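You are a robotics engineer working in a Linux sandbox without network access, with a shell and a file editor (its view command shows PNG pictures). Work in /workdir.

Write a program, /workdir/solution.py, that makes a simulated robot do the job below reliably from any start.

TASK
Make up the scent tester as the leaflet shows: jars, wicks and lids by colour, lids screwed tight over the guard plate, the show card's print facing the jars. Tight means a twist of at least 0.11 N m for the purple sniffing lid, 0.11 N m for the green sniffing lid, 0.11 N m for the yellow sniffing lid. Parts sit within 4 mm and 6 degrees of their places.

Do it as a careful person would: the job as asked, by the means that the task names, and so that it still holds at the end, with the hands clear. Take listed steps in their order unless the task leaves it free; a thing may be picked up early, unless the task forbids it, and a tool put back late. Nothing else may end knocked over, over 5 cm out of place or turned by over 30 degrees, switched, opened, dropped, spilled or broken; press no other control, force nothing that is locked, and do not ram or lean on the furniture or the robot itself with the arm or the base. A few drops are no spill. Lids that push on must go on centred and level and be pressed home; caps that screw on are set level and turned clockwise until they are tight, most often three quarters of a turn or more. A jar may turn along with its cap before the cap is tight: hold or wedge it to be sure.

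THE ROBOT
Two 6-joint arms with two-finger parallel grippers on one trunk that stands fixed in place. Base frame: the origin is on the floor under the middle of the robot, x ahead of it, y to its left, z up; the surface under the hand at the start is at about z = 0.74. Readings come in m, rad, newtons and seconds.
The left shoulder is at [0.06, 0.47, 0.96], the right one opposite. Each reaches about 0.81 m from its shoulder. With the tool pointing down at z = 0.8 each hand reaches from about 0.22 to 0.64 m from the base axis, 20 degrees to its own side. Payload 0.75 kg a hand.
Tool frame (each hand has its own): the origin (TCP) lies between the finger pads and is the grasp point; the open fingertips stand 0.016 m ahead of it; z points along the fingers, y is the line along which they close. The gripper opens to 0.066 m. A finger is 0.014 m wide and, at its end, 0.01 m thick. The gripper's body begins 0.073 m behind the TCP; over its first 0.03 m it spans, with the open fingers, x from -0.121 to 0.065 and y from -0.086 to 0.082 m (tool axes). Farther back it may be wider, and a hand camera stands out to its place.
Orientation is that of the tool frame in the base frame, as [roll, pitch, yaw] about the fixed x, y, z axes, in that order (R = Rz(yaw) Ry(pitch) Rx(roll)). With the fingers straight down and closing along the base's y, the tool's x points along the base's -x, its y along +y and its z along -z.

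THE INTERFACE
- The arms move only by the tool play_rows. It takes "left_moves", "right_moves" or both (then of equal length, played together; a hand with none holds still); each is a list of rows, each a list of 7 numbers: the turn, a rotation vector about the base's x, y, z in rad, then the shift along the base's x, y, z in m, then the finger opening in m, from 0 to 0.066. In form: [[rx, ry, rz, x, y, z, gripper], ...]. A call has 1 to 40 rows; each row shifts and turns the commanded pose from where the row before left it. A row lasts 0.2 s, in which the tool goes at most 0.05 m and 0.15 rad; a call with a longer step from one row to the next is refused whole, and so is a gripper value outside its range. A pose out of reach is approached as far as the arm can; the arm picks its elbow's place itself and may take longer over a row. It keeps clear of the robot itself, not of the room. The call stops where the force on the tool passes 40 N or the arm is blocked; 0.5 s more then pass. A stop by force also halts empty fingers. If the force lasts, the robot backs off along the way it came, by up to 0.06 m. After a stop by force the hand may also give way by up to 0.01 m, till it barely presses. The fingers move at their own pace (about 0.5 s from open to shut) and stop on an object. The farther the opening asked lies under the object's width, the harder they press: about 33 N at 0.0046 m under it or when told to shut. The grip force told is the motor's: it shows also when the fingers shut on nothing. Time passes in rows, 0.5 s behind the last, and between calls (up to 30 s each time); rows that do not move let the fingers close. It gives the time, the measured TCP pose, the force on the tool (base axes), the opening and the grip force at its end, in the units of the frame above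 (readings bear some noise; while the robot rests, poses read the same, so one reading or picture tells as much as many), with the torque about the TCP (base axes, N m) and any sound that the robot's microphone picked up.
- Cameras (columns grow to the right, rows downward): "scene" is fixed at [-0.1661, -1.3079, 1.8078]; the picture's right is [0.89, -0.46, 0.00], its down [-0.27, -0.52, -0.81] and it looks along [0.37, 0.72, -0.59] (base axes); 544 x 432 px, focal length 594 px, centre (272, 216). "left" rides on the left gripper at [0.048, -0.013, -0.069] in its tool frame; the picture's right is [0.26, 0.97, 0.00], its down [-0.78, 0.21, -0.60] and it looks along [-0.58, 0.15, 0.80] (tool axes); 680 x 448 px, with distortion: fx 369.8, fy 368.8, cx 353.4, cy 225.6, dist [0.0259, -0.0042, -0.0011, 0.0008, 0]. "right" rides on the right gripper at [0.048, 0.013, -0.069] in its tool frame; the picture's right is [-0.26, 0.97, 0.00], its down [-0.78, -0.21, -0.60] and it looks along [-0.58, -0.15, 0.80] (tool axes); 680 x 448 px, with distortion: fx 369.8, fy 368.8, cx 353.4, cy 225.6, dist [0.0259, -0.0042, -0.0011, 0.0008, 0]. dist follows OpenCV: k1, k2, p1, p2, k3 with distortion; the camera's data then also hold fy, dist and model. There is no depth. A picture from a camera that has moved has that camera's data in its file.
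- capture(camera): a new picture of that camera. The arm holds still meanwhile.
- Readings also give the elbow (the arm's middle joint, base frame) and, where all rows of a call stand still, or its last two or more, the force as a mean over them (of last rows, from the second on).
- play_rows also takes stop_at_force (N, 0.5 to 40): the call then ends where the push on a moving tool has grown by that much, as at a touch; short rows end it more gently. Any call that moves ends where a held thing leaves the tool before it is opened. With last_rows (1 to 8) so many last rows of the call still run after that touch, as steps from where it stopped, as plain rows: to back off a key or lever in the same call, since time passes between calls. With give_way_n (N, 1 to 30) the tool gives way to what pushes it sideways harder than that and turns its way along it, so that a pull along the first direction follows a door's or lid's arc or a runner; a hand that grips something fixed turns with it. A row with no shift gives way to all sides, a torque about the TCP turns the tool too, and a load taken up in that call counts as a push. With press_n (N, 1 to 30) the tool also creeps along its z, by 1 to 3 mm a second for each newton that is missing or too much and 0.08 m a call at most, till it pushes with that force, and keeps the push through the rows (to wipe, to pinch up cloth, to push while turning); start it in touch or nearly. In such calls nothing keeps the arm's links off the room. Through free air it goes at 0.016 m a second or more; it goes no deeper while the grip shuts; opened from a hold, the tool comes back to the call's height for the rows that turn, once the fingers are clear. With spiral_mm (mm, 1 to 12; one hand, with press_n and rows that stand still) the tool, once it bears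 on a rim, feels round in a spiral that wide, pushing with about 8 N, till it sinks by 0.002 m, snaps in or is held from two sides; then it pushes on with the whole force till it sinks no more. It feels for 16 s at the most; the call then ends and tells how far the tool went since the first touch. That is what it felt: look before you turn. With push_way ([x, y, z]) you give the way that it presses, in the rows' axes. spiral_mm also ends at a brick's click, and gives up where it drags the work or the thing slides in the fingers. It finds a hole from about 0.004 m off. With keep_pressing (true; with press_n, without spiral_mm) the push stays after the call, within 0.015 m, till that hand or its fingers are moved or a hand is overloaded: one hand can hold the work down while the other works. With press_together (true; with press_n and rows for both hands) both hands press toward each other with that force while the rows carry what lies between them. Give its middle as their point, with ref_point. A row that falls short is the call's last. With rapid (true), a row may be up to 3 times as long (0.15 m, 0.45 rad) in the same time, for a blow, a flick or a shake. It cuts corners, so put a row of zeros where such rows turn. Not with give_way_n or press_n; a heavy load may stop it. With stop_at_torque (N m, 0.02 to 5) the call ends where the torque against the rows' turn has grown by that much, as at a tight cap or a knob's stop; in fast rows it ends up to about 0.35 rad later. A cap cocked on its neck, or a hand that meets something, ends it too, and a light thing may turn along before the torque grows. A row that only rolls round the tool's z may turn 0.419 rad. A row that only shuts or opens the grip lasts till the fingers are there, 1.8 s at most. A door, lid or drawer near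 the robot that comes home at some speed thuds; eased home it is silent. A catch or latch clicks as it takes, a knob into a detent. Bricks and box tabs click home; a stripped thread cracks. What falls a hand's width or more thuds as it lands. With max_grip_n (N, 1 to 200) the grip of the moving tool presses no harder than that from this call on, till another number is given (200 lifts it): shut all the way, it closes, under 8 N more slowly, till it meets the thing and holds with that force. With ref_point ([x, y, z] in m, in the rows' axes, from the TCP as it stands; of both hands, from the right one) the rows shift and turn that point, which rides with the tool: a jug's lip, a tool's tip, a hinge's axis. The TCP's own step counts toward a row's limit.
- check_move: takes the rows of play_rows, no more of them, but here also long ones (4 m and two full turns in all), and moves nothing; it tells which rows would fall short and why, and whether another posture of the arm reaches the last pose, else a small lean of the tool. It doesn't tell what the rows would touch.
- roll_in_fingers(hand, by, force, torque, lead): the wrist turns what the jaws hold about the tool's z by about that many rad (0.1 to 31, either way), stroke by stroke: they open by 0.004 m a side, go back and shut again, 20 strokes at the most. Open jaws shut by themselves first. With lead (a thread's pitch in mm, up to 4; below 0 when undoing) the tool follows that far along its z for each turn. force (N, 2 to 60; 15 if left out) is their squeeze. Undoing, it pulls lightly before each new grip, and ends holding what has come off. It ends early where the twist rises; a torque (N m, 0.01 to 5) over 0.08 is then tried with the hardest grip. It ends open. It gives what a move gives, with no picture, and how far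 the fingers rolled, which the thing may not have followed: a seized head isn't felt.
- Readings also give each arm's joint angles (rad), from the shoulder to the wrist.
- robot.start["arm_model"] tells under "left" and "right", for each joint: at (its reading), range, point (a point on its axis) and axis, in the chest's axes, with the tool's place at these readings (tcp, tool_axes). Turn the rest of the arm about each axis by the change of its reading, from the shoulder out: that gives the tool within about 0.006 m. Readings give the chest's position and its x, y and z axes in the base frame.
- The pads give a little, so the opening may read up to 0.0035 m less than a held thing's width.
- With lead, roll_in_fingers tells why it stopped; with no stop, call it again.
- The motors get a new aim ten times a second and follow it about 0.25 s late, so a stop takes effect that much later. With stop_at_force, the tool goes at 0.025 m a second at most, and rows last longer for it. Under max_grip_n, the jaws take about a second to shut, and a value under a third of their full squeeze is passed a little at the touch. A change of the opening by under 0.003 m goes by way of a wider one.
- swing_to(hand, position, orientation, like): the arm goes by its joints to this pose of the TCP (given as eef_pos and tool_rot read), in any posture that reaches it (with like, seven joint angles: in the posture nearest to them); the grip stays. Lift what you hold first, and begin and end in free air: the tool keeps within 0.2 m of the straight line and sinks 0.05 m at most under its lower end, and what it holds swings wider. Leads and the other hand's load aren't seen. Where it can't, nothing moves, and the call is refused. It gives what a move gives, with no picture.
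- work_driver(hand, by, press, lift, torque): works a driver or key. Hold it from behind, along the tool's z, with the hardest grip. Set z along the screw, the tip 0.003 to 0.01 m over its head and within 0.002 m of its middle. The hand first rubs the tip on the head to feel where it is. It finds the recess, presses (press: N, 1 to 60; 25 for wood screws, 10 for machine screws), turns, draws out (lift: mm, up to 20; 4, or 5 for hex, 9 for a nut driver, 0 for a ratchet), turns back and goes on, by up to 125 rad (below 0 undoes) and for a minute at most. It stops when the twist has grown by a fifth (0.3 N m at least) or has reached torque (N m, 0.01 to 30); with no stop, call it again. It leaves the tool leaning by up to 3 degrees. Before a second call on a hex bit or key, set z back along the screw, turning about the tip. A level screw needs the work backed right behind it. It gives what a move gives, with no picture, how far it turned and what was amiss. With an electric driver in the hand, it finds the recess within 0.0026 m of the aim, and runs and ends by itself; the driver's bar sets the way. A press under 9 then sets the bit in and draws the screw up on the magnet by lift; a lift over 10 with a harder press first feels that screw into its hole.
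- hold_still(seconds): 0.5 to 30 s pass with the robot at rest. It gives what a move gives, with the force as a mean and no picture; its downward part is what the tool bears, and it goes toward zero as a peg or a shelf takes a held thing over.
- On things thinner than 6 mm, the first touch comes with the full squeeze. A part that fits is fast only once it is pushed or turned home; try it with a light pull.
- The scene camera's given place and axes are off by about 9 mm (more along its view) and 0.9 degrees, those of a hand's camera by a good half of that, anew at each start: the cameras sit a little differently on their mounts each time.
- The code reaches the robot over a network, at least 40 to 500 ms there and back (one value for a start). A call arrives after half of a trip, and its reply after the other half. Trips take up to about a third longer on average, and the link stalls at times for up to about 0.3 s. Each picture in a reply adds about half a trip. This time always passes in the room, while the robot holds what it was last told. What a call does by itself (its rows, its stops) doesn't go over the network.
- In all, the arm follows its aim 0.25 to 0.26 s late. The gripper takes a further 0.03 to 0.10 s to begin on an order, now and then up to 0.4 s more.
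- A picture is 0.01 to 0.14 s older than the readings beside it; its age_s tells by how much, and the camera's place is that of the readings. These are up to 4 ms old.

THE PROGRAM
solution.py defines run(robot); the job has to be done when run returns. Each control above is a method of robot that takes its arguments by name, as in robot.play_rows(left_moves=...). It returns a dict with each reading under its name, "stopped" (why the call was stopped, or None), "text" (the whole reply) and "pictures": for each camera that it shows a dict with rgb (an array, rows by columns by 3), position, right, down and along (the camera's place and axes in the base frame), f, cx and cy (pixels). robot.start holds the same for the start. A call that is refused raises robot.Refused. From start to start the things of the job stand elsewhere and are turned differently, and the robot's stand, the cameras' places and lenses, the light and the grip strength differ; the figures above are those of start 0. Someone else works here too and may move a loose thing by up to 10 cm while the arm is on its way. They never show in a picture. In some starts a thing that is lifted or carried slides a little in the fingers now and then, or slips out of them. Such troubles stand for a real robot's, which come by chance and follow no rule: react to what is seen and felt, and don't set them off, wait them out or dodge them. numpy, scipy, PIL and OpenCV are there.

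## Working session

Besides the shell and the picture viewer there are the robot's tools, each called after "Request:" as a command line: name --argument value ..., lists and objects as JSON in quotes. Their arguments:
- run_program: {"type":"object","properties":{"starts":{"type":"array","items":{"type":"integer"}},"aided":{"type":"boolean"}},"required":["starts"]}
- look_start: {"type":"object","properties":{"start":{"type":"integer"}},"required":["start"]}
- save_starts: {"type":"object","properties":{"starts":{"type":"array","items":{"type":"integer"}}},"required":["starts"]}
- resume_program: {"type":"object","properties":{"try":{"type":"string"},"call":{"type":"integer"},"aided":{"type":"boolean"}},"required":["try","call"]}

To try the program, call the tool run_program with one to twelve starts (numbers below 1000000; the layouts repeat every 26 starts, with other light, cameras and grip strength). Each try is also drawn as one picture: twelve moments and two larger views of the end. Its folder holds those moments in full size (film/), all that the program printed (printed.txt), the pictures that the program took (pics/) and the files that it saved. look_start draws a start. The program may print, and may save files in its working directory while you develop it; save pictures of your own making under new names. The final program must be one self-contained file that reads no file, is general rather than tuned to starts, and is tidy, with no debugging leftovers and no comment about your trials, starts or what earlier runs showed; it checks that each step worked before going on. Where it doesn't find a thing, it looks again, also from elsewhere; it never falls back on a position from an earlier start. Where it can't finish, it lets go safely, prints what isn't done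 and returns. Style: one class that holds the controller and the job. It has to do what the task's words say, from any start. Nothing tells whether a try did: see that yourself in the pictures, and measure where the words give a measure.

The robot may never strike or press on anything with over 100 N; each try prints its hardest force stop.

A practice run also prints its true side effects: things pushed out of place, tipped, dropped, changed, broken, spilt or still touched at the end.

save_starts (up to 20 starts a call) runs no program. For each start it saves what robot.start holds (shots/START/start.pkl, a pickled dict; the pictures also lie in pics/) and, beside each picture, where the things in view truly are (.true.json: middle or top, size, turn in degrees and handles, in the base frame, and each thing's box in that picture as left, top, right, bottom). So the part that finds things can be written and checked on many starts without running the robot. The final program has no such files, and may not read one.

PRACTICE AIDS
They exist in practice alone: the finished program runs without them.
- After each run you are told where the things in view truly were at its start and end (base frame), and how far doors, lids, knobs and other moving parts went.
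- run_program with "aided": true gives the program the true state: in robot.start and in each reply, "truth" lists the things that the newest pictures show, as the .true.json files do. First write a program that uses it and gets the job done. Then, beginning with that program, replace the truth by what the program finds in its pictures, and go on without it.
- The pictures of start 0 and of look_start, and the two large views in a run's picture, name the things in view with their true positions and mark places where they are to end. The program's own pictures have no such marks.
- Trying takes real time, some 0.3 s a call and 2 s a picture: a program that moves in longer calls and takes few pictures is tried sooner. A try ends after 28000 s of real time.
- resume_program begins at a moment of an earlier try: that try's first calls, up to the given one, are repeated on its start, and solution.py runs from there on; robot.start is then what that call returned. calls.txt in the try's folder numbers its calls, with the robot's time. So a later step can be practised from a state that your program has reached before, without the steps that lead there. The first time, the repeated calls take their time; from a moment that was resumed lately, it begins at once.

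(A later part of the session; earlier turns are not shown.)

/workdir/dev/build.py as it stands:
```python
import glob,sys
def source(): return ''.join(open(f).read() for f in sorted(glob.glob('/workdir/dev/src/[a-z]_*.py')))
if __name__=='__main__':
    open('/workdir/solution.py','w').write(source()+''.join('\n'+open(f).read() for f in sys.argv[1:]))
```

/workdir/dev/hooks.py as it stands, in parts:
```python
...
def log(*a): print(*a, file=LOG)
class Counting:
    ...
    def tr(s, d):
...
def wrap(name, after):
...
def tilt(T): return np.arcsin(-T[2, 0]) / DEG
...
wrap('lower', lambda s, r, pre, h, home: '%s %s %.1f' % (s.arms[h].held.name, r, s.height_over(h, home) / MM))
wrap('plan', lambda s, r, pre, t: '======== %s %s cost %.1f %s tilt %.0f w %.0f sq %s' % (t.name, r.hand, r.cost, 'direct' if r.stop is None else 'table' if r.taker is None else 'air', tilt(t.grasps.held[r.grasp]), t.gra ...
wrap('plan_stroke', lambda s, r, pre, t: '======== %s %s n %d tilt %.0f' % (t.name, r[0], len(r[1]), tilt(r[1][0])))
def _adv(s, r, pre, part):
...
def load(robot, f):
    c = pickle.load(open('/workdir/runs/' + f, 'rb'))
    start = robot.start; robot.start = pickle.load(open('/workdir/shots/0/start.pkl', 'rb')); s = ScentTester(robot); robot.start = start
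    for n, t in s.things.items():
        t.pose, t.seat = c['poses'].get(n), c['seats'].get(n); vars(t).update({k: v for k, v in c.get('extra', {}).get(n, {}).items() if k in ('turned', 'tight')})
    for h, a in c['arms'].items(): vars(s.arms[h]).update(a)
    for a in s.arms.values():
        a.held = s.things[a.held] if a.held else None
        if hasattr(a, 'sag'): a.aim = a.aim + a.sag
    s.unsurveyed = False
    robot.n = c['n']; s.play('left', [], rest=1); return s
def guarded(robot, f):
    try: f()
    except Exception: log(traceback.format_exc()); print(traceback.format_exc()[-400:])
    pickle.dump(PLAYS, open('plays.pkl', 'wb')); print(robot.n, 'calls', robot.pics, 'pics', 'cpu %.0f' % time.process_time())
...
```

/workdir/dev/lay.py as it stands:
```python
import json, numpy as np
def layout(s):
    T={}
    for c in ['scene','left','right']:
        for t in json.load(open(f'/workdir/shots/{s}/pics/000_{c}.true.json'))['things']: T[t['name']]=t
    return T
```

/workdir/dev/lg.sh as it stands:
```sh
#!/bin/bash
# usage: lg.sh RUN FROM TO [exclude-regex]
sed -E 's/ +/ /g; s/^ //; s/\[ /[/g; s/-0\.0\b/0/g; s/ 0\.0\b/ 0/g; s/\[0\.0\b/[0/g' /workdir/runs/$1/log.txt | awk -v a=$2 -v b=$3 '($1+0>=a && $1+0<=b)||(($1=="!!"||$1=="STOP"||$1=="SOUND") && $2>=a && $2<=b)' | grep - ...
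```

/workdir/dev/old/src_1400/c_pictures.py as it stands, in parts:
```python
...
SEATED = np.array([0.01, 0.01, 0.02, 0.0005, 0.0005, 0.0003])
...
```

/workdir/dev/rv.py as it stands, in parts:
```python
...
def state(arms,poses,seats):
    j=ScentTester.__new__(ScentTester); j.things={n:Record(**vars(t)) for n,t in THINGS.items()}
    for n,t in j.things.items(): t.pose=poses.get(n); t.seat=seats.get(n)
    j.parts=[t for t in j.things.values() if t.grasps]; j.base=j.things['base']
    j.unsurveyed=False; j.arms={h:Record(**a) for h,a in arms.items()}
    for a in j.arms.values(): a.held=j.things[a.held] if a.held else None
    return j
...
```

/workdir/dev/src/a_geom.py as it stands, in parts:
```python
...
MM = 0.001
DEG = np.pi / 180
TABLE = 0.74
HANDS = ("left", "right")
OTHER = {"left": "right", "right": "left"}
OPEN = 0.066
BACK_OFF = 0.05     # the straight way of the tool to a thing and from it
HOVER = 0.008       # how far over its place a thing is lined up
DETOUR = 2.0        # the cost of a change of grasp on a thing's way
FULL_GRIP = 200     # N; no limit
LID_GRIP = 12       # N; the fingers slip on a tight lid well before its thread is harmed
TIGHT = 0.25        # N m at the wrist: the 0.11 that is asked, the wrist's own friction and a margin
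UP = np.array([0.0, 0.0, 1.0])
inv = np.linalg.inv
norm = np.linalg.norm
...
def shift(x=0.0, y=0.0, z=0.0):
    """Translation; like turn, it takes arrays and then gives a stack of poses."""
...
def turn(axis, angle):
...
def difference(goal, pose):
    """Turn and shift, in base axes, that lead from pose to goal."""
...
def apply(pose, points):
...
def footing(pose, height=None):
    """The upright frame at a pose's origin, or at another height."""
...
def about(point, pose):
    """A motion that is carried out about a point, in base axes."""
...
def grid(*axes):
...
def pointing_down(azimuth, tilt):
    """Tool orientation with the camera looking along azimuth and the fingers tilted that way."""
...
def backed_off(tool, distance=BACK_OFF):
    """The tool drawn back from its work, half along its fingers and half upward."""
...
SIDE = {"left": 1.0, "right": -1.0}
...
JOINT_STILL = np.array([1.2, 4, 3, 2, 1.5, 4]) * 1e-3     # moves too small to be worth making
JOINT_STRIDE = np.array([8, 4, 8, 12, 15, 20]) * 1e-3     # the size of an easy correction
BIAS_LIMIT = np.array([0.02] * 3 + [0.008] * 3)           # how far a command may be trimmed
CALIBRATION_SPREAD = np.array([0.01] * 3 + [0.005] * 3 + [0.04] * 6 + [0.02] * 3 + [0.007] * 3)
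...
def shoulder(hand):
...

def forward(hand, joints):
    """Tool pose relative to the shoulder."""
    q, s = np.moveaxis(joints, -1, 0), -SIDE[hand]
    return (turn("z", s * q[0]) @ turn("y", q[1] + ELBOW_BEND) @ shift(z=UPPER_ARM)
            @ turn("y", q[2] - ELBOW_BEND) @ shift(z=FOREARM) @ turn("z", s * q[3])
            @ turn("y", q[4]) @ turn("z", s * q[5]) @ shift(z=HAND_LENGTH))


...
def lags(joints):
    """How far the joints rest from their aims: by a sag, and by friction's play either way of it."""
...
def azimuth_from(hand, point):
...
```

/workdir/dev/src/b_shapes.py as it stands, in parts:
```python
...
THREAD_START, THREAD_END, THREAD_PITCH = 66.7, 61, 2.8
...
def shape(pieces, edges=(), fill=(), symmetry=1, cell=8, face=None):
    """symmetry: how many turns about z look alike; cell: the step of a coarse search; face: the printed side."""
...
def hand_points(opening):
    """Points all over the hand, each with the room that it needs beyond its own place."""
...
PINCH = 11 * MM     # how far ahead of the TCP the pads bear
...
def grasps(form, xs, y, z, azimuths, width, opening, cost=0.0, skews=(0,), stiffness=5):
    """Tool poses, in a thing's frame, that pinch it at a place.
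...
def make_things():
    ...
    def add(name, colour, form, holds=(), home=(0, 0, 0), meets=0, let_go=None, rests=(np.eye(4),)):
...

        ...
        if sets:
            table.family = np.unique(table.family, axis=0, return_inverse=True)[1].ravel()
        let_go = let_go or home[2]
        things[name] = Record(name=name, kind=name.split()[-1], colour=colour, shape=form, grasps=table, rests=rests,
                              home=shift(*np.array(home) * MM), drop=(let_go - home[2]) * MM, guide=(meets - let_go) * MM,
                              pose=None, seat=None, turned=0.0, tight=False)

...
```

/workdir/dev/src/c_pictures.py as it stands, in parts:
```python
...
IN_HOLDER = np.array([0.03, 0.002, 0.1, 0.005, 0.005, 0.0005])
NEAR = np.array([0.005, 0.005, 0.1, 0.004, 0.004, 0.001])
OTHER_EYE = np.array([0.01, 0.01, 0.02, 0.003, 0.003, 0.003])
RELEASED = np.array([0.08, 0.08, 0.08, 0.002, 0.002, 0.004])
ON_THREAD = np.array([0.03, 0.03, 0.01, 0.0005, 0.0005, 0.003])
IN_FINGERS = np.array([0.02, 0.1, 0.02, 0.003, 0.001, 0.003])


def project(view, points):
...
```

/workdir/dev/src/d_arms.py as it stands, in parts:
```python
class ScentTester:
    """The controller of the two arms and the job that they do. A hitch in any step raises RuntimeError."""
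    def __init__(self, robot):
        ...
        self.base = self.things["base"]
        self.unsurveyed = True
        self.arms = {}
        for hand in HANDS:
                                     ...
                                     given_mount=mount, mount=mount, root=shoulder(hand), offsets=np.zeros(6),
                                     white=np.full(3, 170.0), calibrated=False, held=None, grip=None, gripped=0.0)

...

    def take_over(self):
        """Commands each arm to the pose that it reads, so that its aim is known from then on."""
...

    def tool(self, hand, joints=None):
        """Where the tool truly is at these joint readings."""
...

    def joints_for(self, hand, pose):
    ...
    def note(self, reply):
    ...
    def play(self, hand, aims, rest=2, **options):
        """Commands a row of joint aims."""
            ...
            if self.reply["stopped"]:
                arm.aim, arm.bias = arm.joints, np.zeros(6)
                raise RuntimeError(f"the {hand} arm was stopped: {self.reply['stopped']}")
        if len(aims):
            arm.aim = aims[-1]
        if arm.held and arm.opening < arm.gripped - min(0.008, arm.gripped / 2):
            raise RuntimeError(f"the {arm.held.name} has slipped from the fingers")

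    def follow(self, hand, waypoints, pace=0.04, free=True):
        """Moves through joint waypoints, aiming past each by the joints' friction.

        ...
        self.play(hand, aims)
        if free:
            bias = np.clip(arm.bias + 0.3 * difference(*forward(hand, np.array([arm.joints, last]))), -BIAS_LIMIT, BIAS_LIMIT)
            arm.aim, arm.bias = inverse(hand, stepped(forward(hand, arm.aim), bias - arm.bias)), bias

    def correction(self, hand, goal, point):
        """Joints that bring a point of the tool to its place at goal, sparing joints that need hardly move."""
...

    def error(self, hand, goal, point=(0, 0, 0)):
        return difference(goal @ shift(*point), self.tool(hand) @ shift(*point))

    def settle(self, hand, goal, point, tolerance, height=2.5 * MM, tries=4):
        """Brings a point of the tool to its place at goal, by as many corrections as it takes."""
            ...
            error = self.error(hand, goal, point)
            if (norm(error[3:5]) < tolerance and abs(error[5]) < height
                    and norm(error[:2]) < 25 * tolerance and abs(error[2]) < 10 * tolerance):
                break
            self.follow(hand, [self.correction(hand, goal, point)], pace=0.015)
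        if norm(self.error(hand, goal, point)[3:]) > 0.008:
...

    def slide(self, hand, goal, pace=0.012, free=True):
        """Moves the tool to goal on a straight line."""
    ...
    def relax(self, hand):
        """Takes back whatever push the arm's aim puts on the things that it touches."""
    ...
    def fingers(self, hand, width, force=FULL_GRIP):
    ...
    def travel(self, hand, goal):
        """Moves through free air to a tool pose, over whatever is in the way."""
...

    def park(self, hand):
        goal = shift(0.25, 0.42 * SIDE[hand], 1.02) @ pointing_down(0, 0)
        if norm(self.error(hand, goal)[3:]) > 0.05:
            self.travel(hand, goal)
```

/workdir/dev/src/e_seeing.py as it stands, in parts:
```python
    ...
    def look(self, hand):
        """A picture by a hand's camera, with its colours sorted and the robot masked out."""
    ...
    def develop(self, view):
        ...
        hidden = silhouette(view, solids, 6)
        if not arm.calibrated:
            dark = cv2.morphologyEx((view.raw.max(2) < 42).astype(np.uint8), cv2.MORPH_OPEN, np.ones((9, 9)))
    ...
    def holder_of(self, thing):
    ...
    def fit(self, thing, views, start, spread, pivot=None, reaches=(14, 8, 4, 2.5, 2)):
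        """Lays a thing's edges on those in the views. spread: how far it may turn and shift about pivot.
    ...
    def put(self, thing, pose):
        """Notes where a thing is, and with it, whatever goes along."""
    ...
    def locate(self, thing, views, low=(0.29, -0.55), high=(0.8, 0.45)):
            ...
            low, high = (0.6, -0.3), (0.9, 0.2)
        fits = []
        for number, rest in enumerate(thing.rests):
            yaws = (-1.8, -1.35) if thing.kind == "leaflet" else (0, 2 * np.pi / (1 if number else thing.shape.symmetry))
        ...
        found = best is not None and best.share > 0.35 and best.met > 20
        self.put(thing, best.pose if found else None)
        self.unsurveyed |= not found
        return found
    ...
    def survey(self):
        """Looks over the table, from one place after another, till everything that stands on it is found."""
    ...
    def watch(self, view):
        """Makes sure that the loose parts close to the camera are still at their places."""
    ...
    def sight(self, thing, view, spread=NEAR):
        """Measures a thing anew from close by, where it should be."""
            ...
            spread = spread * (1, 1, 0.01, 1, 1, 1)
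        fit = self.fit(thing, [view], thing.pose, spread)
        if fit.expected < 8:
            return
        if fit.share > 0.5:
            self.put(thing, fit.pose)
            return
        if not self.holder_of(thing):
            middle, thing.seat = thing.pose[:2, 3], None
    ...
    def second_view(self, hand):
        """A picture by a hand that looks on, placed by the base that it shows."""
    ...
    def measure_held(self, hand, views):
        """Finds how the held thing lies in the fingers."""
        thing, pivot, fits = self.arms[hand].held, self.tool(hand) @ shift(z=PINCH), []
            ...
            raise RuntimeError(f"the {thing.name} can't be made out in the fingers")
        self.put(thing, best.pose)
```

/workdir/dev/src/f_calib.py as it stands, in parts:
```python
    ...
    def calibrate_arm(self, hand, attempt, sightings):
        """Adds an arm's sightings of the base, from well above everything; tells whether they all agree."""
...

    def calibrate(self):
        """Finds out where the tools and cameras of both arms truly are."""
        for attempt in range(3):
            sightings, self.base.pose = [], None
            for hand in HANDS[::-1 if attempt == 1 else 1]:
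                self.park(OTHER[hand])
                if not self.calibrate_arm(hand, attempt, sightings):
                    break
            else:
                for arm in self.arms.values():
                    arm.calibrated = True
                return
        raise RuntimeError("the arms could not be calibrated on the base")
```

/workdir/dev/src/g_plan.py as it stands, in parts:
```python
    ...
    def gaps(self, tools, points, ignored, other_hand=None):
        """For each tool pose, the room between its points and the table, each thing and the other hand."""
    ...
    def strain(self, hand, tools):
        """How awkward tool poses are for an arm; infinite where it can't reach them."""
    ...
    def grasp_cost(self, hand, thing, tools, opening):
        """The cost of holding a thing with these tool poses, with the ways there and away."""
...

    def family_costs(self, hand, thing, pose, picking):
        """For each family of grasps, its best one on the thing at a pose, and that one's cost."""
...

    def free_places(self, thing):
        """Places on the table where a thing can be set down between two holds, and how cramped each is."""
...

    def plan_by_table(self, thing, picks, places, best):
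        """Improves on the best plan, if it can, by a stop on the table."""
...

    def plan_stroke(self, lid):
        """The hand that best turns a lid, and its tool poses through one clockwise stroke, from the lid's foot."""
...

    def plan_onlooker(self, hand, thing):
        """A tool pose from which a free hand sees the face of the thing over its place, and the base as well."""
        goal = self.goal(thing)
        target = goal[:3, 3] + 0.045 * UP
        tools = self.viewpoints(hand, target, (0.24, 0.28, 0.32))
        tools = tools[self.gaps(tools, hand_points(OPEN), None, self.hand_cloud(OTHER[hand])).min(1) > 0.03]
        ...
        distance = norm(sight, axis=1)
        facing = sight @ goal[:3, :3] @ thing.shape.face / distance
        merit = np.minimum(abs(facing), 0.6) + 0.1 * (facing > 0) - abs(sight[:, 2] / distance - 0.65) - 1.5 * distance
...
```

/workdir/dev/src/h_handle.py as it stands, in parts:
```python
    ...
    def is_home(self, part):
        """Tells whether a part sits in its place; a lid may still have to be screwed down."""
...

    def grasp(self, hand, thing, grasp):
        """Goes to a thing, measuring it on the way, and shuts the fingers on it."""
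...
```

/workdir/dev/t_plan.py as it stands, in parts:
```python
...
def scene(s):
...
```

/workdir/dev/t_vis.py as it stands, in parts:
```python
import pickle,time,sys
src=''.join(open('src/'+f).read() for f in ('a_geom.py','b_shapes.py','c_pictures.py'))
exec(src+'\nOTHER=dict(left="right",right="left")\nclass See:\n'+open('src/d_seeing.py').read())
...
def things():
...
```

```bash
cd /workdir/dev; cp -r src src_019; python3 - <<'EOF'
import re
def sub(f, old, new, n=1):
    s=open('src/'+f).read(); assert s.count(old)>=1, (f, old); open('src/'+f,'w').write(s.replace(old,new,n))
def between(f, a, b, new):
    s=open('src/'+f).read(); i=s.index(a); j=s.index(b,i) if b else len(s); open('src/'+f,'w').write(s[:i]+new+s[j:])

sub('a_geom.py','LID_GRIP = 12 ','LID_GRIP = 15 ')
sub('a_geom.py','TIGHT = 0.25 ','TIGHT = 0.3  ')
sub('b_shapes.py','''            table.family = np.unique(table.family, axis=0, return_inverse=True)[1].ravel()
''','''            table.family = np.unique(table.family, axis=0, return_inverse=True)[1].ravel()
            squares = np.flatnonzero(table.square)
            table.members = squares[np.argsort(table.family[squares], kind="stable")].reshape(-1, form.symmetry)
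''')
sub('c_pictures.py','RELEASED = ','SEATED = np.array([0.01, 0.01, 0.02, 0.001, 0.001, 0.001])\nRELEASED = ')
sub('c_pictures.py','''IN_FINGERS = np.array([0.02, 0.1, 0.02, 0.003, 0.001, 0.003])
''','''IN_FINGERS = np.array([0.02, 0.1, 0.02, 0.003, 0.001, 0.003])
ACROSS_FINGERS = np.array([0.02, 0.001, 0.02, 0.0001, 0.001, 0.0001])
''')

# ---- arms
between('d_arms.py','    def take_over','    def tool(','''    def anchor(self, hand):
        """Commands an arm to stay where it is, so that its aim is known from then on."""
        arm = self.arms[hand]
        arm.aim, arm.bias = arm.joints - lags(arm.joints)[0], np.zeros(6)
        pose = shoulder(hand) @ forward(hand, arm.aim)
        self.note(self.robot.swing_to(hand=hand, position=pose[:3, 3].tolist(), like=list(self.reply[hand + "_joint angles"]),
                                      orientation=Rotation.from_matrix(pose[:3, :3]).as_euler("xyz").tolist()))

''')
sub('d_arms.py','''                arm.aim, arm.bias = arm.joints, np.zeros(6)
                raise RuntimeError(f"the {hand} arm was stopped: {self.reply['stopped']}")
''','''                reason = self.reply["stopped"]
                self.anchor(hand)
                raise RuntimeError(f"the {hand} arm was stopped: {reason}")
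''')
sub('d_arms.py','''        if arm.held and arm.opening < arm.gripped - min(0.008, arm.gripped / 2):
            raise RuntimeError(f"the {arm.held.name} has slipped from the fingers")
''','''        if self.has_lost_hold(hand):
            raise RuntimeError(f"the {arm.held.name} has slipped from the fingers")

    def has_lost_hold(self, hand):
        arm = self.arms[hand]
        return arm.held is not None and arm.opening < arm.gripped - min(0.008, arm.gripped / 2)
''')
sub('d_arms.py','''        if free:
            bias = np.clip(arm.bias + 0.3 * difference(*forward(hand, np.array([arm.joints, last]))), -BIAS_LIMIT, BIAS_LIMIT)
''','''        error = difference(*forward(hand, np.array([arm.joints, last])))
        if norm(error[3:]) > 0.03:
            self.anchor(hand)
            raise RuntimeError(f"the {hand} arm doesn't follow its way")
        if free:
            bias = np.clip(arm.bias + 0.3 * error, -BIAS_LIMIT, BIAS_LIMIT)
''')
between('d_arms.py','    def correction','    def error(','''    def slopes(self, hand, joints, point):
        """How a point of the tool turns and shifts, in base axes, with each joint."""
        poses = self.tool(hand, joints + np.vstack([np.zeros(6), 1e-5 * np.eye(6)])) @ shift(*point)
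        return difference(poses[1:], poses[0]).T / 1e-5

    def correction(self, hand, goal, point):
        """Joints that bring a point of the tool to its place at goal, sparing joints that need hardly move."""
        joints = self.arms[hand].joints
        scale = JOINT_STRIDE * max(1.0, abs(self.joints_for(hand, goal) - joints).max() / 0.01)
        free, change = np.ones(6, bool), np.zeros(6)
        for sweep in range(5):
            error = difference(goal @ shift(*point), self.tool(hand, joints + change) @ shift(*point)) / LEEWAY
            slope = self.slopes(hand, joints + change, point) / LEEWAY[:, None] * free
            change = change + np.linalg.solve(slope.T @ slope + np.diag(scale ** -2.0), slope.T @ error - change / scale ** 2)
            if sweep in (2, 3):
                free &= abs(change) > JOINT_STILL
                change = change * free
        return joints + change

''')
sub('a_geom.py','BIAS_LIMIT =','LEEWAY = np.array([10, 10, 5, 0.3, 0.3, 1]) * 1e-3        # errors of the tool that weigh alike\nBIAS_LIMIT =')
sub('d_arms.py','''            if (norm(error[3:5]) < tolerance and abs(error[5]) < height
                    and norm(error[:2]) < 25 * tolerance and abs(error[2]) < 10 * tolerance):
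                break
''','''            placed = norm(error[3:5]) < tolerance and abs(error[5]) < height
            if placed and norm(error[:2]) < 25 * tolerance and abs(error[2]) < 10 * tolerance or norm(error[3:]) > 0.05:
                break
''')

# ---- seeing
sub('e_seeing.py','''        fits = []
        for number, rest''','''        fits, holder = [], self.things["holder"].pose
        for number, rest''')
sub('e_seeing.py','''        self.put(thing, best.pose if found else None)
''','''        self.things["holder"].pose = holder
        self.put(thing, best.pose if found else None)
''')
sub('e_seeing.py','''        fit = self.fit(thing, [view], thing.pose, spread)
        if fit.expected < 8:
            return
        if fit.share > 0.5:
            self.put(thing, fit.pose)
            return
''','''        fit = self.fit(thing, [view], footing(thing.pose, TABLE) if thing is self.base else thing.pose, spread)
        if fit.share > 0.5 and fit.expected >= 8:
            self.put(thing, fit.pose)
            return
        if fit.expected < (60 if thing is self.base else 8):
            return
''')
sub('e_seeing.py','''        """Finds how the held thing lies in the fingers."""''','''        """Finds how the held thing lies in the fingers. The first view is the hand's own, which tells best across them."""''')
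sub('e_seeing.py','''        self.put(thing, best.pose)
''','''        if len(views) > 1:
            best = self.fit(thing, views[:1], best.pose, ACROSS_FINGERS, pivot)
        self.put(thing, best.pose)
''')

# ---- planning
between('g_plan.py','    def family_costs','    def free_places','''    def holds(self, hand, thing):
        """The ways in which a hand can hold a thing: a row of tool poses for each family of grasps."""
        table = thing.grasps
        first = table.members[:, 0]
        return Record(hand=hand, tools=table.held[table.members], opening=table.opening[first], cost=table.cost[first], grasp=first)

    def present_hold(self, hand):
        arm = self.arms[hand]
        return Record(hand=hand, tools=arm.held.shape.alike[None] @ inv(arm.grip), opening=np.array([arm.opening + 0.012]),
                      cost=np.zeros(1), grasp=[None])

    def picks(self, hand, thing):
        """The holds, each with its best grasp on the thing as it lies, and that one's cost."""
        table, holds = thing.grasps, self.holds(hand, thing)
        pose = shift(z=max(TABLE - apply(thing.pose, thing.shape.corners)[:, 2].min(), 0)) @ thing.pose
        cost = table.cost.copy()
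        for opening in set(table.opening):
            rows = table.opening == opening
            cost[rows] += self.grasp_cost(hand, thing, pose @ table.pick[rows], opening)
        order = np.lexsort((cost, table.family))
        holds.grasp = order[np.unique(table.family[order], return_index=True)[1]]
        holds.cost = cost[holds.grasp]
        return holds

    def holding_costs(self, thing, pose, holds):
        """What each tool pose of the holds costs on the thing at a pose."""
        cost = np.full(holds.tools.shape[:2], np.inf)
        for opening in set(holds.opening):
            rows = (holds.opening == opening) & np.isfinite(holds.cost)
            tools = pose @ holds.tools[rows].reshape(-1, 4, 4)
            cost[rows] = self.grasp_cost(holds.hand, thing, tools, opening).reshape(-1, cost.shape[1]) if rows.any() else 0
        return cost

    def placing_costs(self, thing, holds):
        """The same at a part's place, where the camera should see the base, and a lid needs room for a first twist."""
        goal = self.goal(thing)
        cost = self.holding_costs(thing, goal, holds)
        if thing.kind == "lid":
            cost += np.minimum(np.roll(cost, 2, 1), 5)
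        cameras = shift(z=thing.guide + HOVER) @ goal @ holds.tools @ self.arms[holds.hand].mount
        x, y, z = np.moveaxis(apply(inv(cameras) @ self.base.pose, self.base.shape.edges.point[::8]), -1, 0)
        shown = ((abs(x) < 0.85 * z) & (y > -0.58 * z) & (y < -0.28 * z)).sum(-1)
        return cost + BLIND * (1 - shown / 25).clip(0)

    @staticmethod
    def cheapest(legs, price):
        """The plan that goes straight, with the hold that costs least once price is added."""
        costs, holds = min(((holds.cost + price(holds).min(1), holds) for holds in legs), key=lambda option: option[0].min())
        return Record(cost=costs.min(), hand=holds.hand, grasp=holds.grasp[costs.argmin()], stop=None, taker=None)

''')
sub('a_geom.py','FULL_GRIP =','BLIND = 5.0         # the cost of a grasp that hides the base from the hand\'s camera\nFULL_GRIP =')
between('g_plan.py','    def plan_by_table','    def plan_stroke','''    def plan_by_table(self, thing, firsts, seconds, best):
        """Improves on the best plan, if it can, by a stop on the table between a first and a second hold."""
        stops, cramped = self.free_places(thing)
        least = cramped + DETOUR
        for legs in (firsts, seconds) if len(stops) else ():
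            least = least + np.min([(holds.cost + self.strain(holds.hand, stops[:, None, None] @ holds.tools).min(2)).min(1)
                                    for holds in legs], 0)
        for count, stop in enumerate(np.argsort(least)[:120]):
            if best.cost <= least[stop] + 0.05 * count:
                break
            plan, onward = (self.cheapest(legs, partial(self.holding_costs, thing, stops[stop])) for legs in (firsts, seconds))
            plan.cost, plan.stop = plan.cost + onward.cost + cramped[stop] + DETOUR, stops[stop]
            best = min(best, plan, key=lambda plan: plan.cost)
        return best

    def plan_by_air(self, thing, firsts, seconds, best):
        """Improves on the best plan, if it can, by passing the thing from one hand to the other."""
        x, y, yaw = grid((0.36, 0.42), (-0.06, 0, 0.06), np.arange(0, 2 * np.pi, np.pi / 6))
        stops, points = shift(x, y, TABLE + 0.1) @ turn("z", yaw), hand_points(OPEN)
        for giver in firsts:
            taker = next(holds for holds in seconds if holds.hand != giver.hand)
            giving, taking = (holds.cost + self.strain(holds.hand, stops[:, None] @ holds.tools[:, 0]) for holds in (giver, taker))
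            costs = giving[:, :, None] + taking[:, None] + DETOUR
            apart = norm(giver.tools[:, None, 0, :3, 3] - taker.tools[:, 0, :3, 3], axis=2) > 0.1
            totals = np.where(apart, costs.min(0), np.inf)
            for given, taken in zip(*np.unravel_index(totals.argsort(None)[:1500], totals.shape)):
                if totals[given, taken] >= best.cost:
                    break
                stop = stops[costs[:, given, taken].argmin()]
                ways = backed_off(stop @ taker.tools[taken, 0], np.array([[0], [BACK_OFF]]))
                room = self.gaps(ways, points, thing, apply(stop @ giver.tools[given, 0], points[:, :3])).min()
                if room > 0.008 and np.isfinite(self.grasp_cost(taker.hand, thing, ways[:1], OPEN)[0]):
                    best = Record(cost=totals[given, taken], hand=giver.hand, grasp=giver.grasp[given], stop=stop,
                                  taker=taker.grasp[taken])
        return best

    def plan(self, thing):
        """The hand and the grasp that take a part home, or to a stop on its way where it is grasped anew."""
        holder = self.holder_of(thing)
        firsts = [self.present_hold(holder)] if holder else [self.picks(hand, thing) for hand in HANDS]
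        seconds = [self.holds(hand, thing) for hand in HANDS]
        for holds in seconds:
            holds.cost = holds.cost + self.placing_costs(thing, holds).min(1)
        best = self.cheapest(firsts, partial(self.placing_costs, thing))
        best.cost += thing.misses ** 2 if holder else 0
        if best.cost > sum(min(holds.cost.min() for holds in legs) for legs in (firsts, seconds)) + DETOUR + 1:
            best = (self.plan_by_air if thing.kind == "card" else self.plan_by_table)(thing, firsts, seconds, best)
        if not np.isfinite(best.cost):
            raise RuntimeError(f"no way was found to take the {thing.name} to its place")
        return best

''')
sub('b_shapes.py','pose=None, seat=None, turned=0.0, tight=False','pose=None, seat=None, misses=0, turned=0.0, tight=False')
between('g_plan.py','    def plan_onlooker','        tools = self.viewpoints','''    def plan_onlooker(self, hand, thing):
        """A tool pose from which a free hand sees the face of the thing that the other one holds, and what is under it."""
        target = thing.pose[:3, 3] + 0.015 * UP
''')
sub('g_plan.py','sight @ goal[:3, :3] @','sight @ thing.pose[:3, :3] @')
EOF
python3 - <<'EOF'
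s=open('/workdir/dev/src/h_handle.py').read()
i=s.index('    def grasp(self')
new='''    def take_hold(self, hand, thing, grip):
        arm = self.arms[hand]
        arm.held, arm.grip, arm.gripped = thing, grip, arm.opening
        thing.seat, thing.misses, thing.turned, thing.tight = None, 0, 0.0, False

    def grasp(self, hand, thing, grasp):
        """Goes to a thing, measuring it on the way, and shuts the fingers on it."""
        arm, table = self.arms[hand], thing.grasps
        pinch, planned = (0, 0, PINCH), thing.pose
        spread = OTHER_EYE if self.holder_of(thing) else IN_HOLDER if thing.kind == "card" else NEAR
        arm.width = OPEN
        self.travel(hand, backed_off(thing.pose @ table.pick[grasp]))
        for distance in (0.022, 0.0):
            view = self.look(hand)
            self.sight(thing, view, spread)
            self.watch(view)
            if norm(difference(thing.pose, planned) * (1, 1, 1, 15, 15, 15)) > 0.15:
                raise RuntimeError(f"the {thing.name} has moved")
            arm.width = table.opening[grasp]
            goal = backed_off(thing.pose @ table.pick[grasp], distance)
            self.slide(hand, backed_off(goal, MM))
            self.settle(hand, goal, pinch, 1.2 * MM, 2 * MM + distance / 10, 3)
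        self.fingers(hand, 0.0)
        if not -4.5 * MM < arm.opening - table.width[grasp] < 3 * MM or arm.opening < 0.5 * MM:
            raise RuntimeError(f"the fingers did not shut on the {thing.name}")
        self.take_hold(hand, thing, inv(table.held[grasp]))

    def lift(self, hand):
        """Lifts what the hand has taken hold of, and sees how it hangs."""
        self.slide(hand, shift(z=0.06 if self.arms[hand].held.kind == "card" else 0.035) @ self.tool(hand))
        self.measure_held(hand, [self.look(hand)])

    def pick(self, hand, thing, grasp):
        self.park(OTHER[hand])
        self.grasp(hand, thing, grasp)
        self.lift(hand)

    def release(self, hand):
        """Lets go and draws back."""
        arm = self.arms[hand]
        self.relax(hand)
        arm.held = None
        self.fingers(hand, min(arm.opening + (0.009 if 0.005 < arm.opening < 0.012 else 0.016), OPEN))
        self.withdraw(hand)

    def withdraw(self, hand):
        tool = self.tool(hand)
        self.follow(hand, self.joints_for(hand, backed_off(tool, np.array([[0.008], [0.018], [0.033], [BACK_OFF]]))), 0.012)
        self.fingers(hand, OPEN)

    def set_down(self, hand, place=None):
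        """Stands the held thing on the table, at the given place or else at a free one."""
        arm, thing, hold = self.arms[hand], self.arms[hand].held, self.present_hold(hand)
        places, cramped = self.free_places(thing)
        order = np.argsort(cramped + self.strain(hand, places[:, None] @ hold.tools[0]).min(1))
        for place in ([] if place is None else [place]) + list(places[order[:40]]):
            costs = self.holding_costs(thing, place, hold)[0]
            if np.isfinite(costs.min()):
                break
        else:
            raise RuntimeError(f"there is no room to set the {thing.name} down")
        place = place @ thing.shape.alike[costs.argmin()]
        self.park(OTHER[hand])
        self.travel(hand, shift(z=0.03) @ place @ inv(arm.grip))
        view = self.look(hand)
        self.watch(view)
        self.measure_held(hand, [view])
        home = place @ inv(arm.grip)
        self.settle(hand, shift(z=1.5 * HOVER) @ home, arm.grip[:3, 3], 2 * MM)
        self.slide(hand, shift(z=-0.003) @ home, pace=0.005, free=False)
        self.release(hand)
        thing.pose = footing(thing.pose, TABLE)
        self.sight(thing, self.look(hand))

    def hand_over(self, hand, plan):
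        """Passes the held thing to the other hand, which first has a look at it."""
        thing, taker = self.arms[hand].held, OTHER[hand]
        self.park(taker)
        self.travel(hand, plan.stop @ inv(self.arms[hand].grip))
        self.travel(taker, self.plan_onlooker(taker, thing))
        views = [self.look(hand), self.look(taker)]
        self.measure_held(hand, views)
        self.sight(thing, views[1], OTHER_EYE)
        self.grasp(taker, thing, plan.taker)
        self.release(hand)
        self.park(hand)
        self.measure_held(taker, [self.look(taker)])

    def line_up(self, hand, spin):
        """Holds the thing just over its place, measuring both anew till they agree. Gives the tool's pose at home."""
        arm, thing = self.arms[hand], self.arms[hand].held
        for _ in range(4):
            views = [self.look(hand)]
            self.sight(self.base, views[0])
            if thing.kind == "card":
                views.append(self.second_view(OTHER[hand]))
            self.measure_held(hand, views)
            home = self.goal(thing) @ spin @ inv(arm.grip)
            above = shift(z=thing.guide + HOVER) @ home
            error = self.error(hand, above, arm.grip[:3, 3])
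            self.settle(hand, above, arm.grip[:3, 3], (1.0 if thing.kind in ("jar", "wick") else 0.65) * MM, tries=5)
            if norm(error[3:5]) < 2 * MM and abs(error[5]) < 5 * MM and norm(error[:3]) < 1.5 * DEG:
                break
        return home

    def height_over(self, hand, home):
        return -self.error(hand, home, self.arms[hand].grip[:3, 3])[5]

    def stir(self, hand, home):
        """While the held thing bears on the rim of its place, feels round in a widening spiral; tells whether it sank in.

        The shoulder's joint, which has the most friction, only keeps up the push."""
        arm, thing = self.arms[hand], self.arms[hand].held
        slope = self.slopes(hand, arm.joints, arm.grip[:3, 3]) / LEEWAY[:, None] * (1, 0, 1, 1, 1, 0)
        sideways = np.linalg.solve(slope.T @ slope + np.eye(6) / 0.02 ** 2, slope.T / LEEWAY)[:, 3:5]
        middle, backward = arm.aim, azimuth_from(hand, home[:3, 3]) + np.pi
        for half_turns in np.arange(1, 49).reshape(8, 6) / 6:
            if self.height_over(hand, home) < thing.guide - ENTERED:
                break
            angle, radius = backward + np.pi * (half_turns - 1 / 6), (3 + 0.45 * half_turns) * MM
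            aims = middle + (sideways @ (radius * np.array([np.cos(angle), np.sin(angle)]))).T
            aims[:, 1] += 0.0007 * half_turns
            aims[:, 5] += 0.02 * np.sin(1.5 * np.pi * half_turns)
            self.play(hand, aims, rest=1)
        return self.height_over(hand, home) < thing.guide - ENTERED

    def lower(self, hand, home):
        """Sinks the held thing into its place, gently, and starts a lid on its thread; tells whether it got there."""
        thing = self.arms[hand].held
        self.slide(hand, shift(z=thing.guide - 3.5 * MM) @ home, pace=0.005, free=False)
        if not self.stir(hand, home):
            return False
        for depth in (2 * MM, 6 * MM):
            self.slide(hand, shift(z=-depth) @ home, pace=0.005, free=False)
            if thing.kind == "lid":
                turns = about(self.goal(thing)[:3, 3], turn("z", np.linspace(0, -0.5, 5)[1:]))
                self.follow(hand, self.joints_for(hand, shift(z=-depth) @ turns @ home), free=False)
                thing.turned = 0.5
            if thing.kind == "lid" or self.height_over(hand, home) < 2 * MM:
                return True
        return False

    def fit_in(self, hand):
        """Sets the held part in its place, lets go and checks that it sits there."""
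        arm, thing = self.arms[hand], self.arms[hand].held
        spin = thing.shape.alike[self.placing_costs(thing, self.present_hold(hand)).argmin()]
        self.park(OTHER[hand])
        self.travel(hand, shift(z=thing.guide + 2.5 * HOVER) @ self.goal(thing) @ spin @ inv(arm.grip))
        if thing.kind == "card":
            self.travel(OTHER[hand], self.plan_onlooker(OTHER[hand], thing))
        thing.misses += 1
        home = self.line_up(hand, spin)
        if not self.lower(hand, home):
            self.slide(hand, shift(z=thing.guide + HOVER - self.height_over(hand, home)) @ self.tool(hand))
            raise RuntimeError(f"the {thing.name} won't go into its place")
        self.release(hand)
        thing.seat = thing.home @ shift(z=thing.drop if thing.kind == "lid" else 0) @ spin
        self.check_seat(OTHER[hand] if thing.kind == "card" else hand, thing)

    def check_seat(self, hand, part, spread=RELEASED):
        """Makes sure that a part sits in its place. Of a lid, the height is measured as well."""
        self.put(self.base, self.base.pose)
        view, seat = self.look(hand), part.seat
        self.sight(self.base, view)
        if part.kind == "lid" or self.fit(part, [view], part.pose, SEATED).share < 0.75:
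            self.sight(part, view, spread)
        if not self.is_home(part):
            raise RuntimeError(f"the {part.name} doesn't sit right")
        if part.kind != "lid":
            self.put(part, self.base.pose @ seat)

    # ------------------------------------------------------------ screwing

    def wrist_torque(self, hand):
        """The torque against a clockwise turn, as the last joint's motor feels it."""
        return -np.dot(self.reply[hand + "_moment"], self.tool(hand)[:3, 2])

    def along_thread(self, lid, stroke, way):
        """The tool poses of a stroke as the lid sinks (way 1) or rises (way -1) on its thread."""
        turned = np.clip(lid.turned + way * 0.1 * np.arange(len(stroke)), 0, 4 * np.pi)
        x, y, z = self.goal(lid)[:3, 3]
        return shift(x, y, z - turned / (2 * np.pi) * THREAD_PITCH * MM) @ stroke[::way]

    def grip_lid(self, hand, lid, tool, force):
        arm = self.arms[hand]
        arm.width = 0.056
        if norm(self.error(hand, tool)[3:]) > 0.008:
            self.slide(hand, backed_off(tool, MM))
        self.settle(hand, tool, (0, 0, PINCH), 1.0 * MM, 1.5 * MM)
        self.fingers(hand, 0.0, force)
        if abs(arm.opening - lid.grasps.width[0]) > 3 * MM:
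            raise RuntimeError(f"the fingers did not shut on the {lid.name}")

    def wind_back(self, hand, tools):
        """Lets go of a lid and goes back through the tool poses that have turned it."""
        self.relax(hand)
        self.fingers(hand, 0.056)
        if len(tools):
            self.follow(hand, self.joints_for(hand, shift(z=2 * MM) @ tools[::-1]))

    def screw(self, lid):
        """Turns a lid clockwise, stroke by stroke, till two fresh holds in a row meet the twist of a tight lid."""
        hand, stroke = self.plan_stroke(lid)
        firm = 0
        self.park(OTHER[hand])
        self.travel(hand, backed_off(shift(*lid.pose[:3, 3]) @ stroke[0], 0.03))
        while firm < 2 and lid.turned < 4 * 2 * np.pi:
            self.check_seat(hand, lid, ON_THREAD)
            tools = self.along_thread(lid, stroke, 1)
            self.grip_lid(hand, lid, tools[0], LID_GRIP + np.clip(2 * (lid.turned - 4.5 * np.pi), 0, 12))
            done, met = 0, False
            while done < len(tools) - 1 and not met:
                part = tools[done + 1:done + (2 if firm and done < 6 else 4 if lid.turned > 3.5 * np.pi else 10)]
                self.follow(hand, self.joints_for(hand, shift(z=-MM) @ part), free=False)
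                done, lid.turned, met = done + len(part), lid.turned + 0.1 * len(part), self.wrist_torque(hand) > TIGHT
            firm = firm + 1 if met else 0
            self.wind_back(hand, tools[:done if firm < 2 else 0])
        self.withdraw(hand)
        self.check_seat(hand, lid, ON_THREAD)
        lid.tight = firm == 2 and lid.seat[2, 3] < (THREAD_END + 2.5) * MM
        if not lid.tight:
            self.unscrew(lid)
            raise RuntimeError(f"the {lid.name} has not run down tight on its thread")

    def unscrew(self, lid):
        """Turns a lid back off its thread and lifts it, so that it can be set on anew."""
        hand, stroke = self.plan_stroke(lid)
        lid.turned = min(lid.turned, 4.5 * np.pi)
        self.park(OTHER[hand])
        self.travel(hand, backed_off(shift(*lid.pose[:3, 3]) @ stroke[-1], 0.03))
        while True:
            self.sight(self.base, self.look(hand))
            tools = self.along_thread(lid, stroke, -1)
            self.grip_lid(hand, lid, tools[0], FULL_GRIP)
            self.follow(hand, self.joints_for(hand, shift(z=2 * MM) @ tools[1:]), free=False)
            lid.turned -= 0.1 * (len(tools) - 1)
            if lid.turned < -0.5:
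                break
            self.wind_back(hand, tools[:-1])
        self.take_hold(hand, lid, inv(tools[-1]) @ self.goal(lid))
        self.lift(hand)

    # ------------------------------------------------------------ the job

    def is_done(self, part):
        return self.is_home(part) and (part.tight or part.kind != "lid")

    def advance(self, part):
        """Takes the next step toward a part's being done."""
        if self.unsurveyed or self.base.pose is None or part.pose is None:
            self.survey()
            if part.pose is None or self.base.pose is None:
                raise RuntimeError(f"the {(part if part.pose is None else self.base).name} is nowhere to be seen")
        elif self.is_home(part):
            self.screw(part)
        elif part.turned and part.seat is not None and norm((part.seat - part.home)[:2, 3]) < 6 * MM:
            self.unscrew(part)
        else:
            plan = self.plan(part)
            if not self.holder_of(part):
                self.pick(plan.hand, part, plan.grasp)
            elif plan.stop is None:
                self.fit_in(plan.hand)
            elif plan.taker is None:
                self.set_down(plan.hand, plan.stop)
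            else:
                self.hand_over(plan.hand, plan)

    def recover(self):
        """After a hitch: notes what has left the fingers, and gets the hands clear of the things."""
        for hand, arm in self.arms.items():
            if self.has_lost_hold(hand):
                arm.held.pose, arm.held, self.unsurveyed = None, None, True
            if arm.held and self.tool(hand)[2, 3] < 0.95:
                self.slide(hand, shift(z=0.03) @ self.tool(hand))
            elif not arm.held and self.tool(hand)[2, 3] < 0.95:
                self.release(hand)
            elif not arm.held and arm.width < OPEN:
                self.fingers(hand, OPEN)

    def persist(self, step, finished, patience):
        """Repeats a step till finished says so, recovering from so many hitches at most; tells whether it came to that."""
        for _ in range(3 * patience):
            if finished() or patience == 0:
                break
            try:
                if self.shaken:
                    self.shaken = False
                    self.recover()
                step()
            except (RuntimeError, self.robot.Refused) as hitch:
                print(f"Hitch: {hitch}.")
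                patience, self.shaken = patience - 1, True
        return finished()

    def retire(self, hand):
        if self.arms[hand].held:
            self.set_down(hand)
        self.park(hand)

    def run(self):
        ready = self.persist(self.calibrate, lambda: self.calibrated, 3)
        for part in self.parts:
            ready = ready and self.persist(partial(self.advance, part), partial(self.is_done, part), 10)
        for hand in HANDS:
            self.persist(partial(self.retire, hand), partial(self.is_parked, hand), 3)
        undone = [part.name for part in self.parts if not self.is_done(part)]
        print("Not done: " + ", ".join(undone) + "." if undone else "The scent tester is made up.")


def run(robot):
    ScentTester(robot).run()
'''
open('/workdir/dev/src/h_handle.py','w').write(s[:i]+new)
def sub(f, old, new, n=1):
    s=open('/workdir/dev/src/'+f).read(); assert s.count(old)>=1, (f, old); open('/workdir/dev/src/'+f,'w').write(s.replace(old,new,n))
sub('a_geom.py','DETOUR =','ENTERED = 0.0022    # how far under the rim of its place a thing counts as in\nDETOUR =')
sub('d_arms.py','''        self.unsurveyed = True
''','''        self.calibrated, self.unsurveyed, self.shaken, self.attempts = False, True, False, 0
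''')
sub('d_arms.py','calibrated=False, held=None','held=None')
sub('e_seeing.py','if not arm.calibrated:','if not self.calibrated:')
s=open('/workdir/dev/src/d_arms.py').read(); i=s.index('    def park(')
open('/workdir/dev/src/d_arms.py','w').write(s[:i]+'''    def park(self, hand):
        if norm(self.error(hand, parking(hand))[3:]) > 0.05:
            self.travel(hand, parking(hand))

    def is_parked(self, hand):
        return not self.arms[hand].held and norm(self.error(hand, parking(hand))[3:]) < 0.05
''')
sub('a_geom.py','def forward(','''def parking(hand):
    return shift(0.25, 0.42 * SIDE[hand], 1.02) @ pointing_down(0, 0)


def forward(''')
s=open('/workdir/dev/src/f_calib.py').read(); i=s.index('    def calibrate(self)')
open('/workdir/dev/src/f_calib.py','w').write(s[:i]+'''    def calibrate(self):
        """Finds out where the tools and cameras of both arms truly are; each attempt looks from other places."""
        attempt, sightings, self.base.pose = self.attempts % 3, [], None
        self.attempts += 1
        for hand in HANDS:
            self.anchor(hand)
        for hand in HANDS[::-1 if attempt == 1 else 1]:
            self.park(OTHER[hand])
            if not self.calibrate_arm(hand, attempt, sightings):
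                raise RuntimeError(f"the {hand} arm's sightings of the base don't agree")
        self.calibrated = True
''')
EOF
cd /workdir/dev; sed -i 's/    s.unsurveyed = False/    s.unsurveyed = False; s.calibrated = True/' hooks.py; sed -i 's/j.unsurveyed=False;/j.unsurveyed=False; j.calibrated=any(a.get("calibrated",poses.get("card") is not None) for a in arms.values());/' rv.py
python3 - <<'EOF'
s=open('/workdir/dev/hooks.py').read()
s=s.replace("wrap('plan', lambda s, r, pre, t: '======== %s %s cost %.1f %s tilt %.0f w %.0f sq %s' % (t.name, r.hand, r.cost, 'direct' if r.stop is None else 'table' if r.taker is None else 'air', tilt(t.grasps.held[r.grasp]), t.grasps.width[r.grasp] / MM, t.grasps.square[r.grasp]))",
"wrap('plan', lambda s, r, pre, t: '======== %s %s cost %.1f %s ' % (t.name, r.hand, r.cost, 'direct' if r.stop is None else 'table' if r.taker is None else 'air') + ('held' if r.grasp is None else 'tilt %.0f w %.0f sq %s' % (tilt(t.grasps.held[r.grasp]), t.grasps.width[r.grasp] / MM, t.grasps.square[r.grasp])))")
s=s.replace("wrap('plan_stroke'","""_stir0 = ScentTester.stir
def _stir(s, h, home):
    n0 = s.robot.n; a = s.arms[h]; p0 = ScentTester.play; tr = []
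    def rec():
        e = -s.error(h, home, a.grip[:3, 3])[3:] / MM; e[2] -= a.held.guide / MM; tr.append('(%.1f %.1f %.1f)' % tuple(e))
    def pl(*x, **k): p0(s, *x, **k); rec()
    rec(); s.play = pl
    try: r = _stir0(s, h, home)
    finally: del s.play
    log('%4d p%-3d %6.1f stir %s %s n=%d %s' % (s.robot.n, s.robot.pics, s.robot.clock, a.held.name, r, s.robot.n - n0, ' '.join(tr))); return r
ScentTester.stir = _stir
wrap('anchor', lambda s, r, pre, h: '%s %s' % (h, ((s.arms[h].aim + lags(s.arms[h].joints)[0] - s.arms[h].joints) * 1e3)))
wrap('plan_stroke'""")
s=s.replace("""def guarded(""","""def finish(s):
    s.run()
def guarded(""")
open('/workdir/dev/hooks.py','w').write(s)
EOF
python3 build.py hooks.py; time python3 t_plan.py 0 2 4 5
```

```text
0 pj:L38(4) gj:R30(3) yj:L7>R7(1) pw:L23(2) gw:L52(6) yw:L7>R7(1) pp:R7ns>R7(1) pl:R7(1)@R7/29 gl:R7(1)@R0/51 yl:R0(1)@R0/51 cc:R7(1) 9s
2 pj:L0(1) gj:L7(1) yj:L23(2) pw:L-7(1) gw:L7(1) yw:L15(2) pp:L15ns>L7(1) pl:R30(3)@L0/51 gl:R15(2)@L0/51 yl:R7(1)@R7/31 cc:R38(3) 4s
4 pj:L30n(5) gj:L23(3) yj:L38(4) pw:L30(3) gw:L23(2) yw:L7(2) pp:L23ns>L15(1) pl:R0(1)@R0/51 gl:R7(1)@R7/31 yl:R23(2)@L7/25 cc:R52s~23(12) 4s
5 pj:L52n(9) gj:L7>R7(2) yj:L30(3) pw:L7>R15(2) gw:L38(4) yw:L23(2) pp:R-30ns>R7(1) pl:R23(2)@R23/18 gl:R15(1)@R0/48 yl:R0(1)@R0/51 cc:R7s(7) 6s
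real	0m26.849s
user	0m25.348s
sys	0m0.996s
```

```bash
cd /workdir/dev; cat > /tmp/t1.py <<'EOF'
import sys; sys.argv=['x']; sys.path.insert(0,'/workdir/dev')
from t_plan import *
j=scene(5); th=j.parts[0]
for h in HANDS:
    p=j.picks(h,th); print(h,'pick',p.cost); print('hold',j.holding_costs(th,j.goal(th),j.holds(h,th)).min(1)[np.isfinite(p.cost)]); print('place',j.placing_costs(th,j.holds(h,th)).min(1)[np.isfinite(p.cost)], [tilt(t[0]) for t in p.tools[np.isfinite(p.cost)]])
EOF
python3 /tmp/t1.py; ./lg.sh 019_start5 60 125 | head -40
```

```text
left pick [   inf    inf    inf    inf    inf    inf    inf    inf    inf    inf    inf    inf    inf    inf    inf    inf    inf    inf    inf    inf    inf    inf   7.95    inf    inf    inf    inf    inf
    inf    inf    inf    inf    inf    inf    inf    inf    inf    inf    inf    inf    inf    inf    inf    inf    inf    inf    inf    inf    inf    inf    inf    inf    inf    inf    inf    inf
    inf    inf    inf   6.83    inf    inf    inf    inf    inf    inf    inf    inf    inf    inf   5.48   6.17    inf    inf    inf    inf    inf    inf    inf    inf    inf   6.35   5.33   8.04]
hold [   inf   1.41    inf    inf    inf    inf    inf]
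place [   inf   2.21    inf    inf    inf    inf    inf] [45, 52, 45, 52, 38, 45, 52]
right pick [   inf    inf    inf    inf    inf    inf    inf    inf    inf    inf    inf    inf    inf    inf    inf    inf    inf    inf    inf    inf    inf    inf    inf    inf    inf    inf    inf    inf
    inf    inf    inf    inf    inf    inf    inf    inf    inf    inf    inf    inf    inf    inf    inf    inf    inf    inf    inf    inf    inf    inf    inf    inf    inf    inf    inf    inf
    inf    inf    inf    inf    inf    inf    inf    inf    inf    inf    inf    inf    inf    inf    inf    inf    inf    inf    inf    inf    inf    inf    inf    inf    inf    inf    inf    inf]
hold []
place [] []
60 p26 slide r[0 -0.1 0.1] t[0.5 -1.4 2.2] Fz 5
61 p26 settle r[-0.2 0.1 -0.1] t[-0.2 0.6 -0.7]
62 p26 fingers 0 -> 27.3 24.6N
63 p26 slide r[0.1 0.3 -0.2] t[-1.1 0.2 -1.8] Fz -6
63 p26 advance CK purple jar done False cpu 34
64 p26 travel left r[0.2 0.1 0.1] t[2.4 1.2 0.3] q[0.85 1.10 0.72 -0.09 0.41 0.09]
65 p27 sight base share 0.00 met 0 n1 r[0 0 0] t[0 0 0]
65 p27 measure_held purple jar share 0.79 met 53 n9 r[-0.1 1.0 -1.2] t[3.4 -0.2 0.2]
67 p27 settle r[0 0.1 -0.3] t[-0.8 -0.2 1.2]
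68 p28 sight base share 0.00 met 0 n1 r[0 0 0] t[0 0 0]
68 p28 measure_held purple jar share 0.78 met 52 n9 r[-0.4 0.5 -0.6] t[-0.1 0 0.4]
69 p28 settle r[-0.3 -0.1 0.3] t[-0.8 0.4 0.7]
70 p28 slide r[0.4 0.3 0.2] t[-0.6 2.1 -4.2] Fz 6
70 p28 lower purple jar False 13.6
71 p28 slide r[-0.5 -0.4 -0.1] t[0.7 -0.9 2.2] Fz -5
72 p29 sight base share 0.00 met 0 n1 r[0 0 0] t[0 0 0]
72 p29 measure_held purple jar share 0.79 met 50 n3 r[-0.3 0.9 0] t[0 0 0]
72 p29 settle r[-0.9 -0.6 -0.2] t[0.8 0.4 -1.7]
73 p29 slide r[0.6 0.7 0.1] t[-0.1 1.7 -4.1] Fz 7
73 p29 lower purple jar False 13.5
74 p29 slide r[0.1 0.4 -0.4] t[-1.6 -0.6 -4.1] Fz -5
75 p30 sight base share 0.00 met 0 n1 r[0 0 0] t[0 0 0]
75 p30 measure_held purple jar share 0.87 met 54 n2 r[-0.3 0.7 -0.1] t[0 0 0]
76 p30 settle r[-0.1 0.2 0.1] t[-0.7 0.6 -1.3]
77 p31 sight base share 0.00 met 0 n1 r[0 0 0] t[0 0 0]
77 p31 measure_held purple jar share 0.87 met 54 n2 r[-0.1 0.1 -0.2] t[0 0 0]
77 p31 settle r[-0.1 0.1 -0.1] t[-0.6 0.6 -1.3]
78 p31 slide r[0.7 0.6 0.2] t[-0.3 2.1 -4.9] Fz 6
78 p31 lower purple jar False 14.3
79 p31 slide r[-0.2 -0.3 -0.1] t[0.4 -1.3 2.1] Fz -6
80 p32 sight base share 0.00 met 0 n1 r[0 0 0] t[0 0 0]
80 p32 measure_held purple jar share 0.84 met 47 n2 r[-0.2 0.5 0] t[0 0 0.1]
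85 p32 settle r[0.2 0.2 0] t[0.9 0.8 -0.3]
86 p32 slide r[0.5 0.1 -0.1] t[0.3 1.9 -4.4] Fz 7
86 p32 lower purple jar False 13.8
87 p32 slide r[-0.3 -0.3 0.1] t[0.8 -0.1 3.2] Fz -5
88 p33 sight base share 0.00 met 0 n1 r[0 0 0] t[0 0 0]
88 p33 measure_held purple jar share 0.80 met 39 n5 r[-0.1 0.8 0.1] t[0 0 -0.1]
91 p33 settle r[-0.2 -0.2 0] t[-0.1 0.6 -0.8]
92 p33 slide r[0.2 0.2 -0.1] t[-1.0 1.5 -4.4] Fz 5
```

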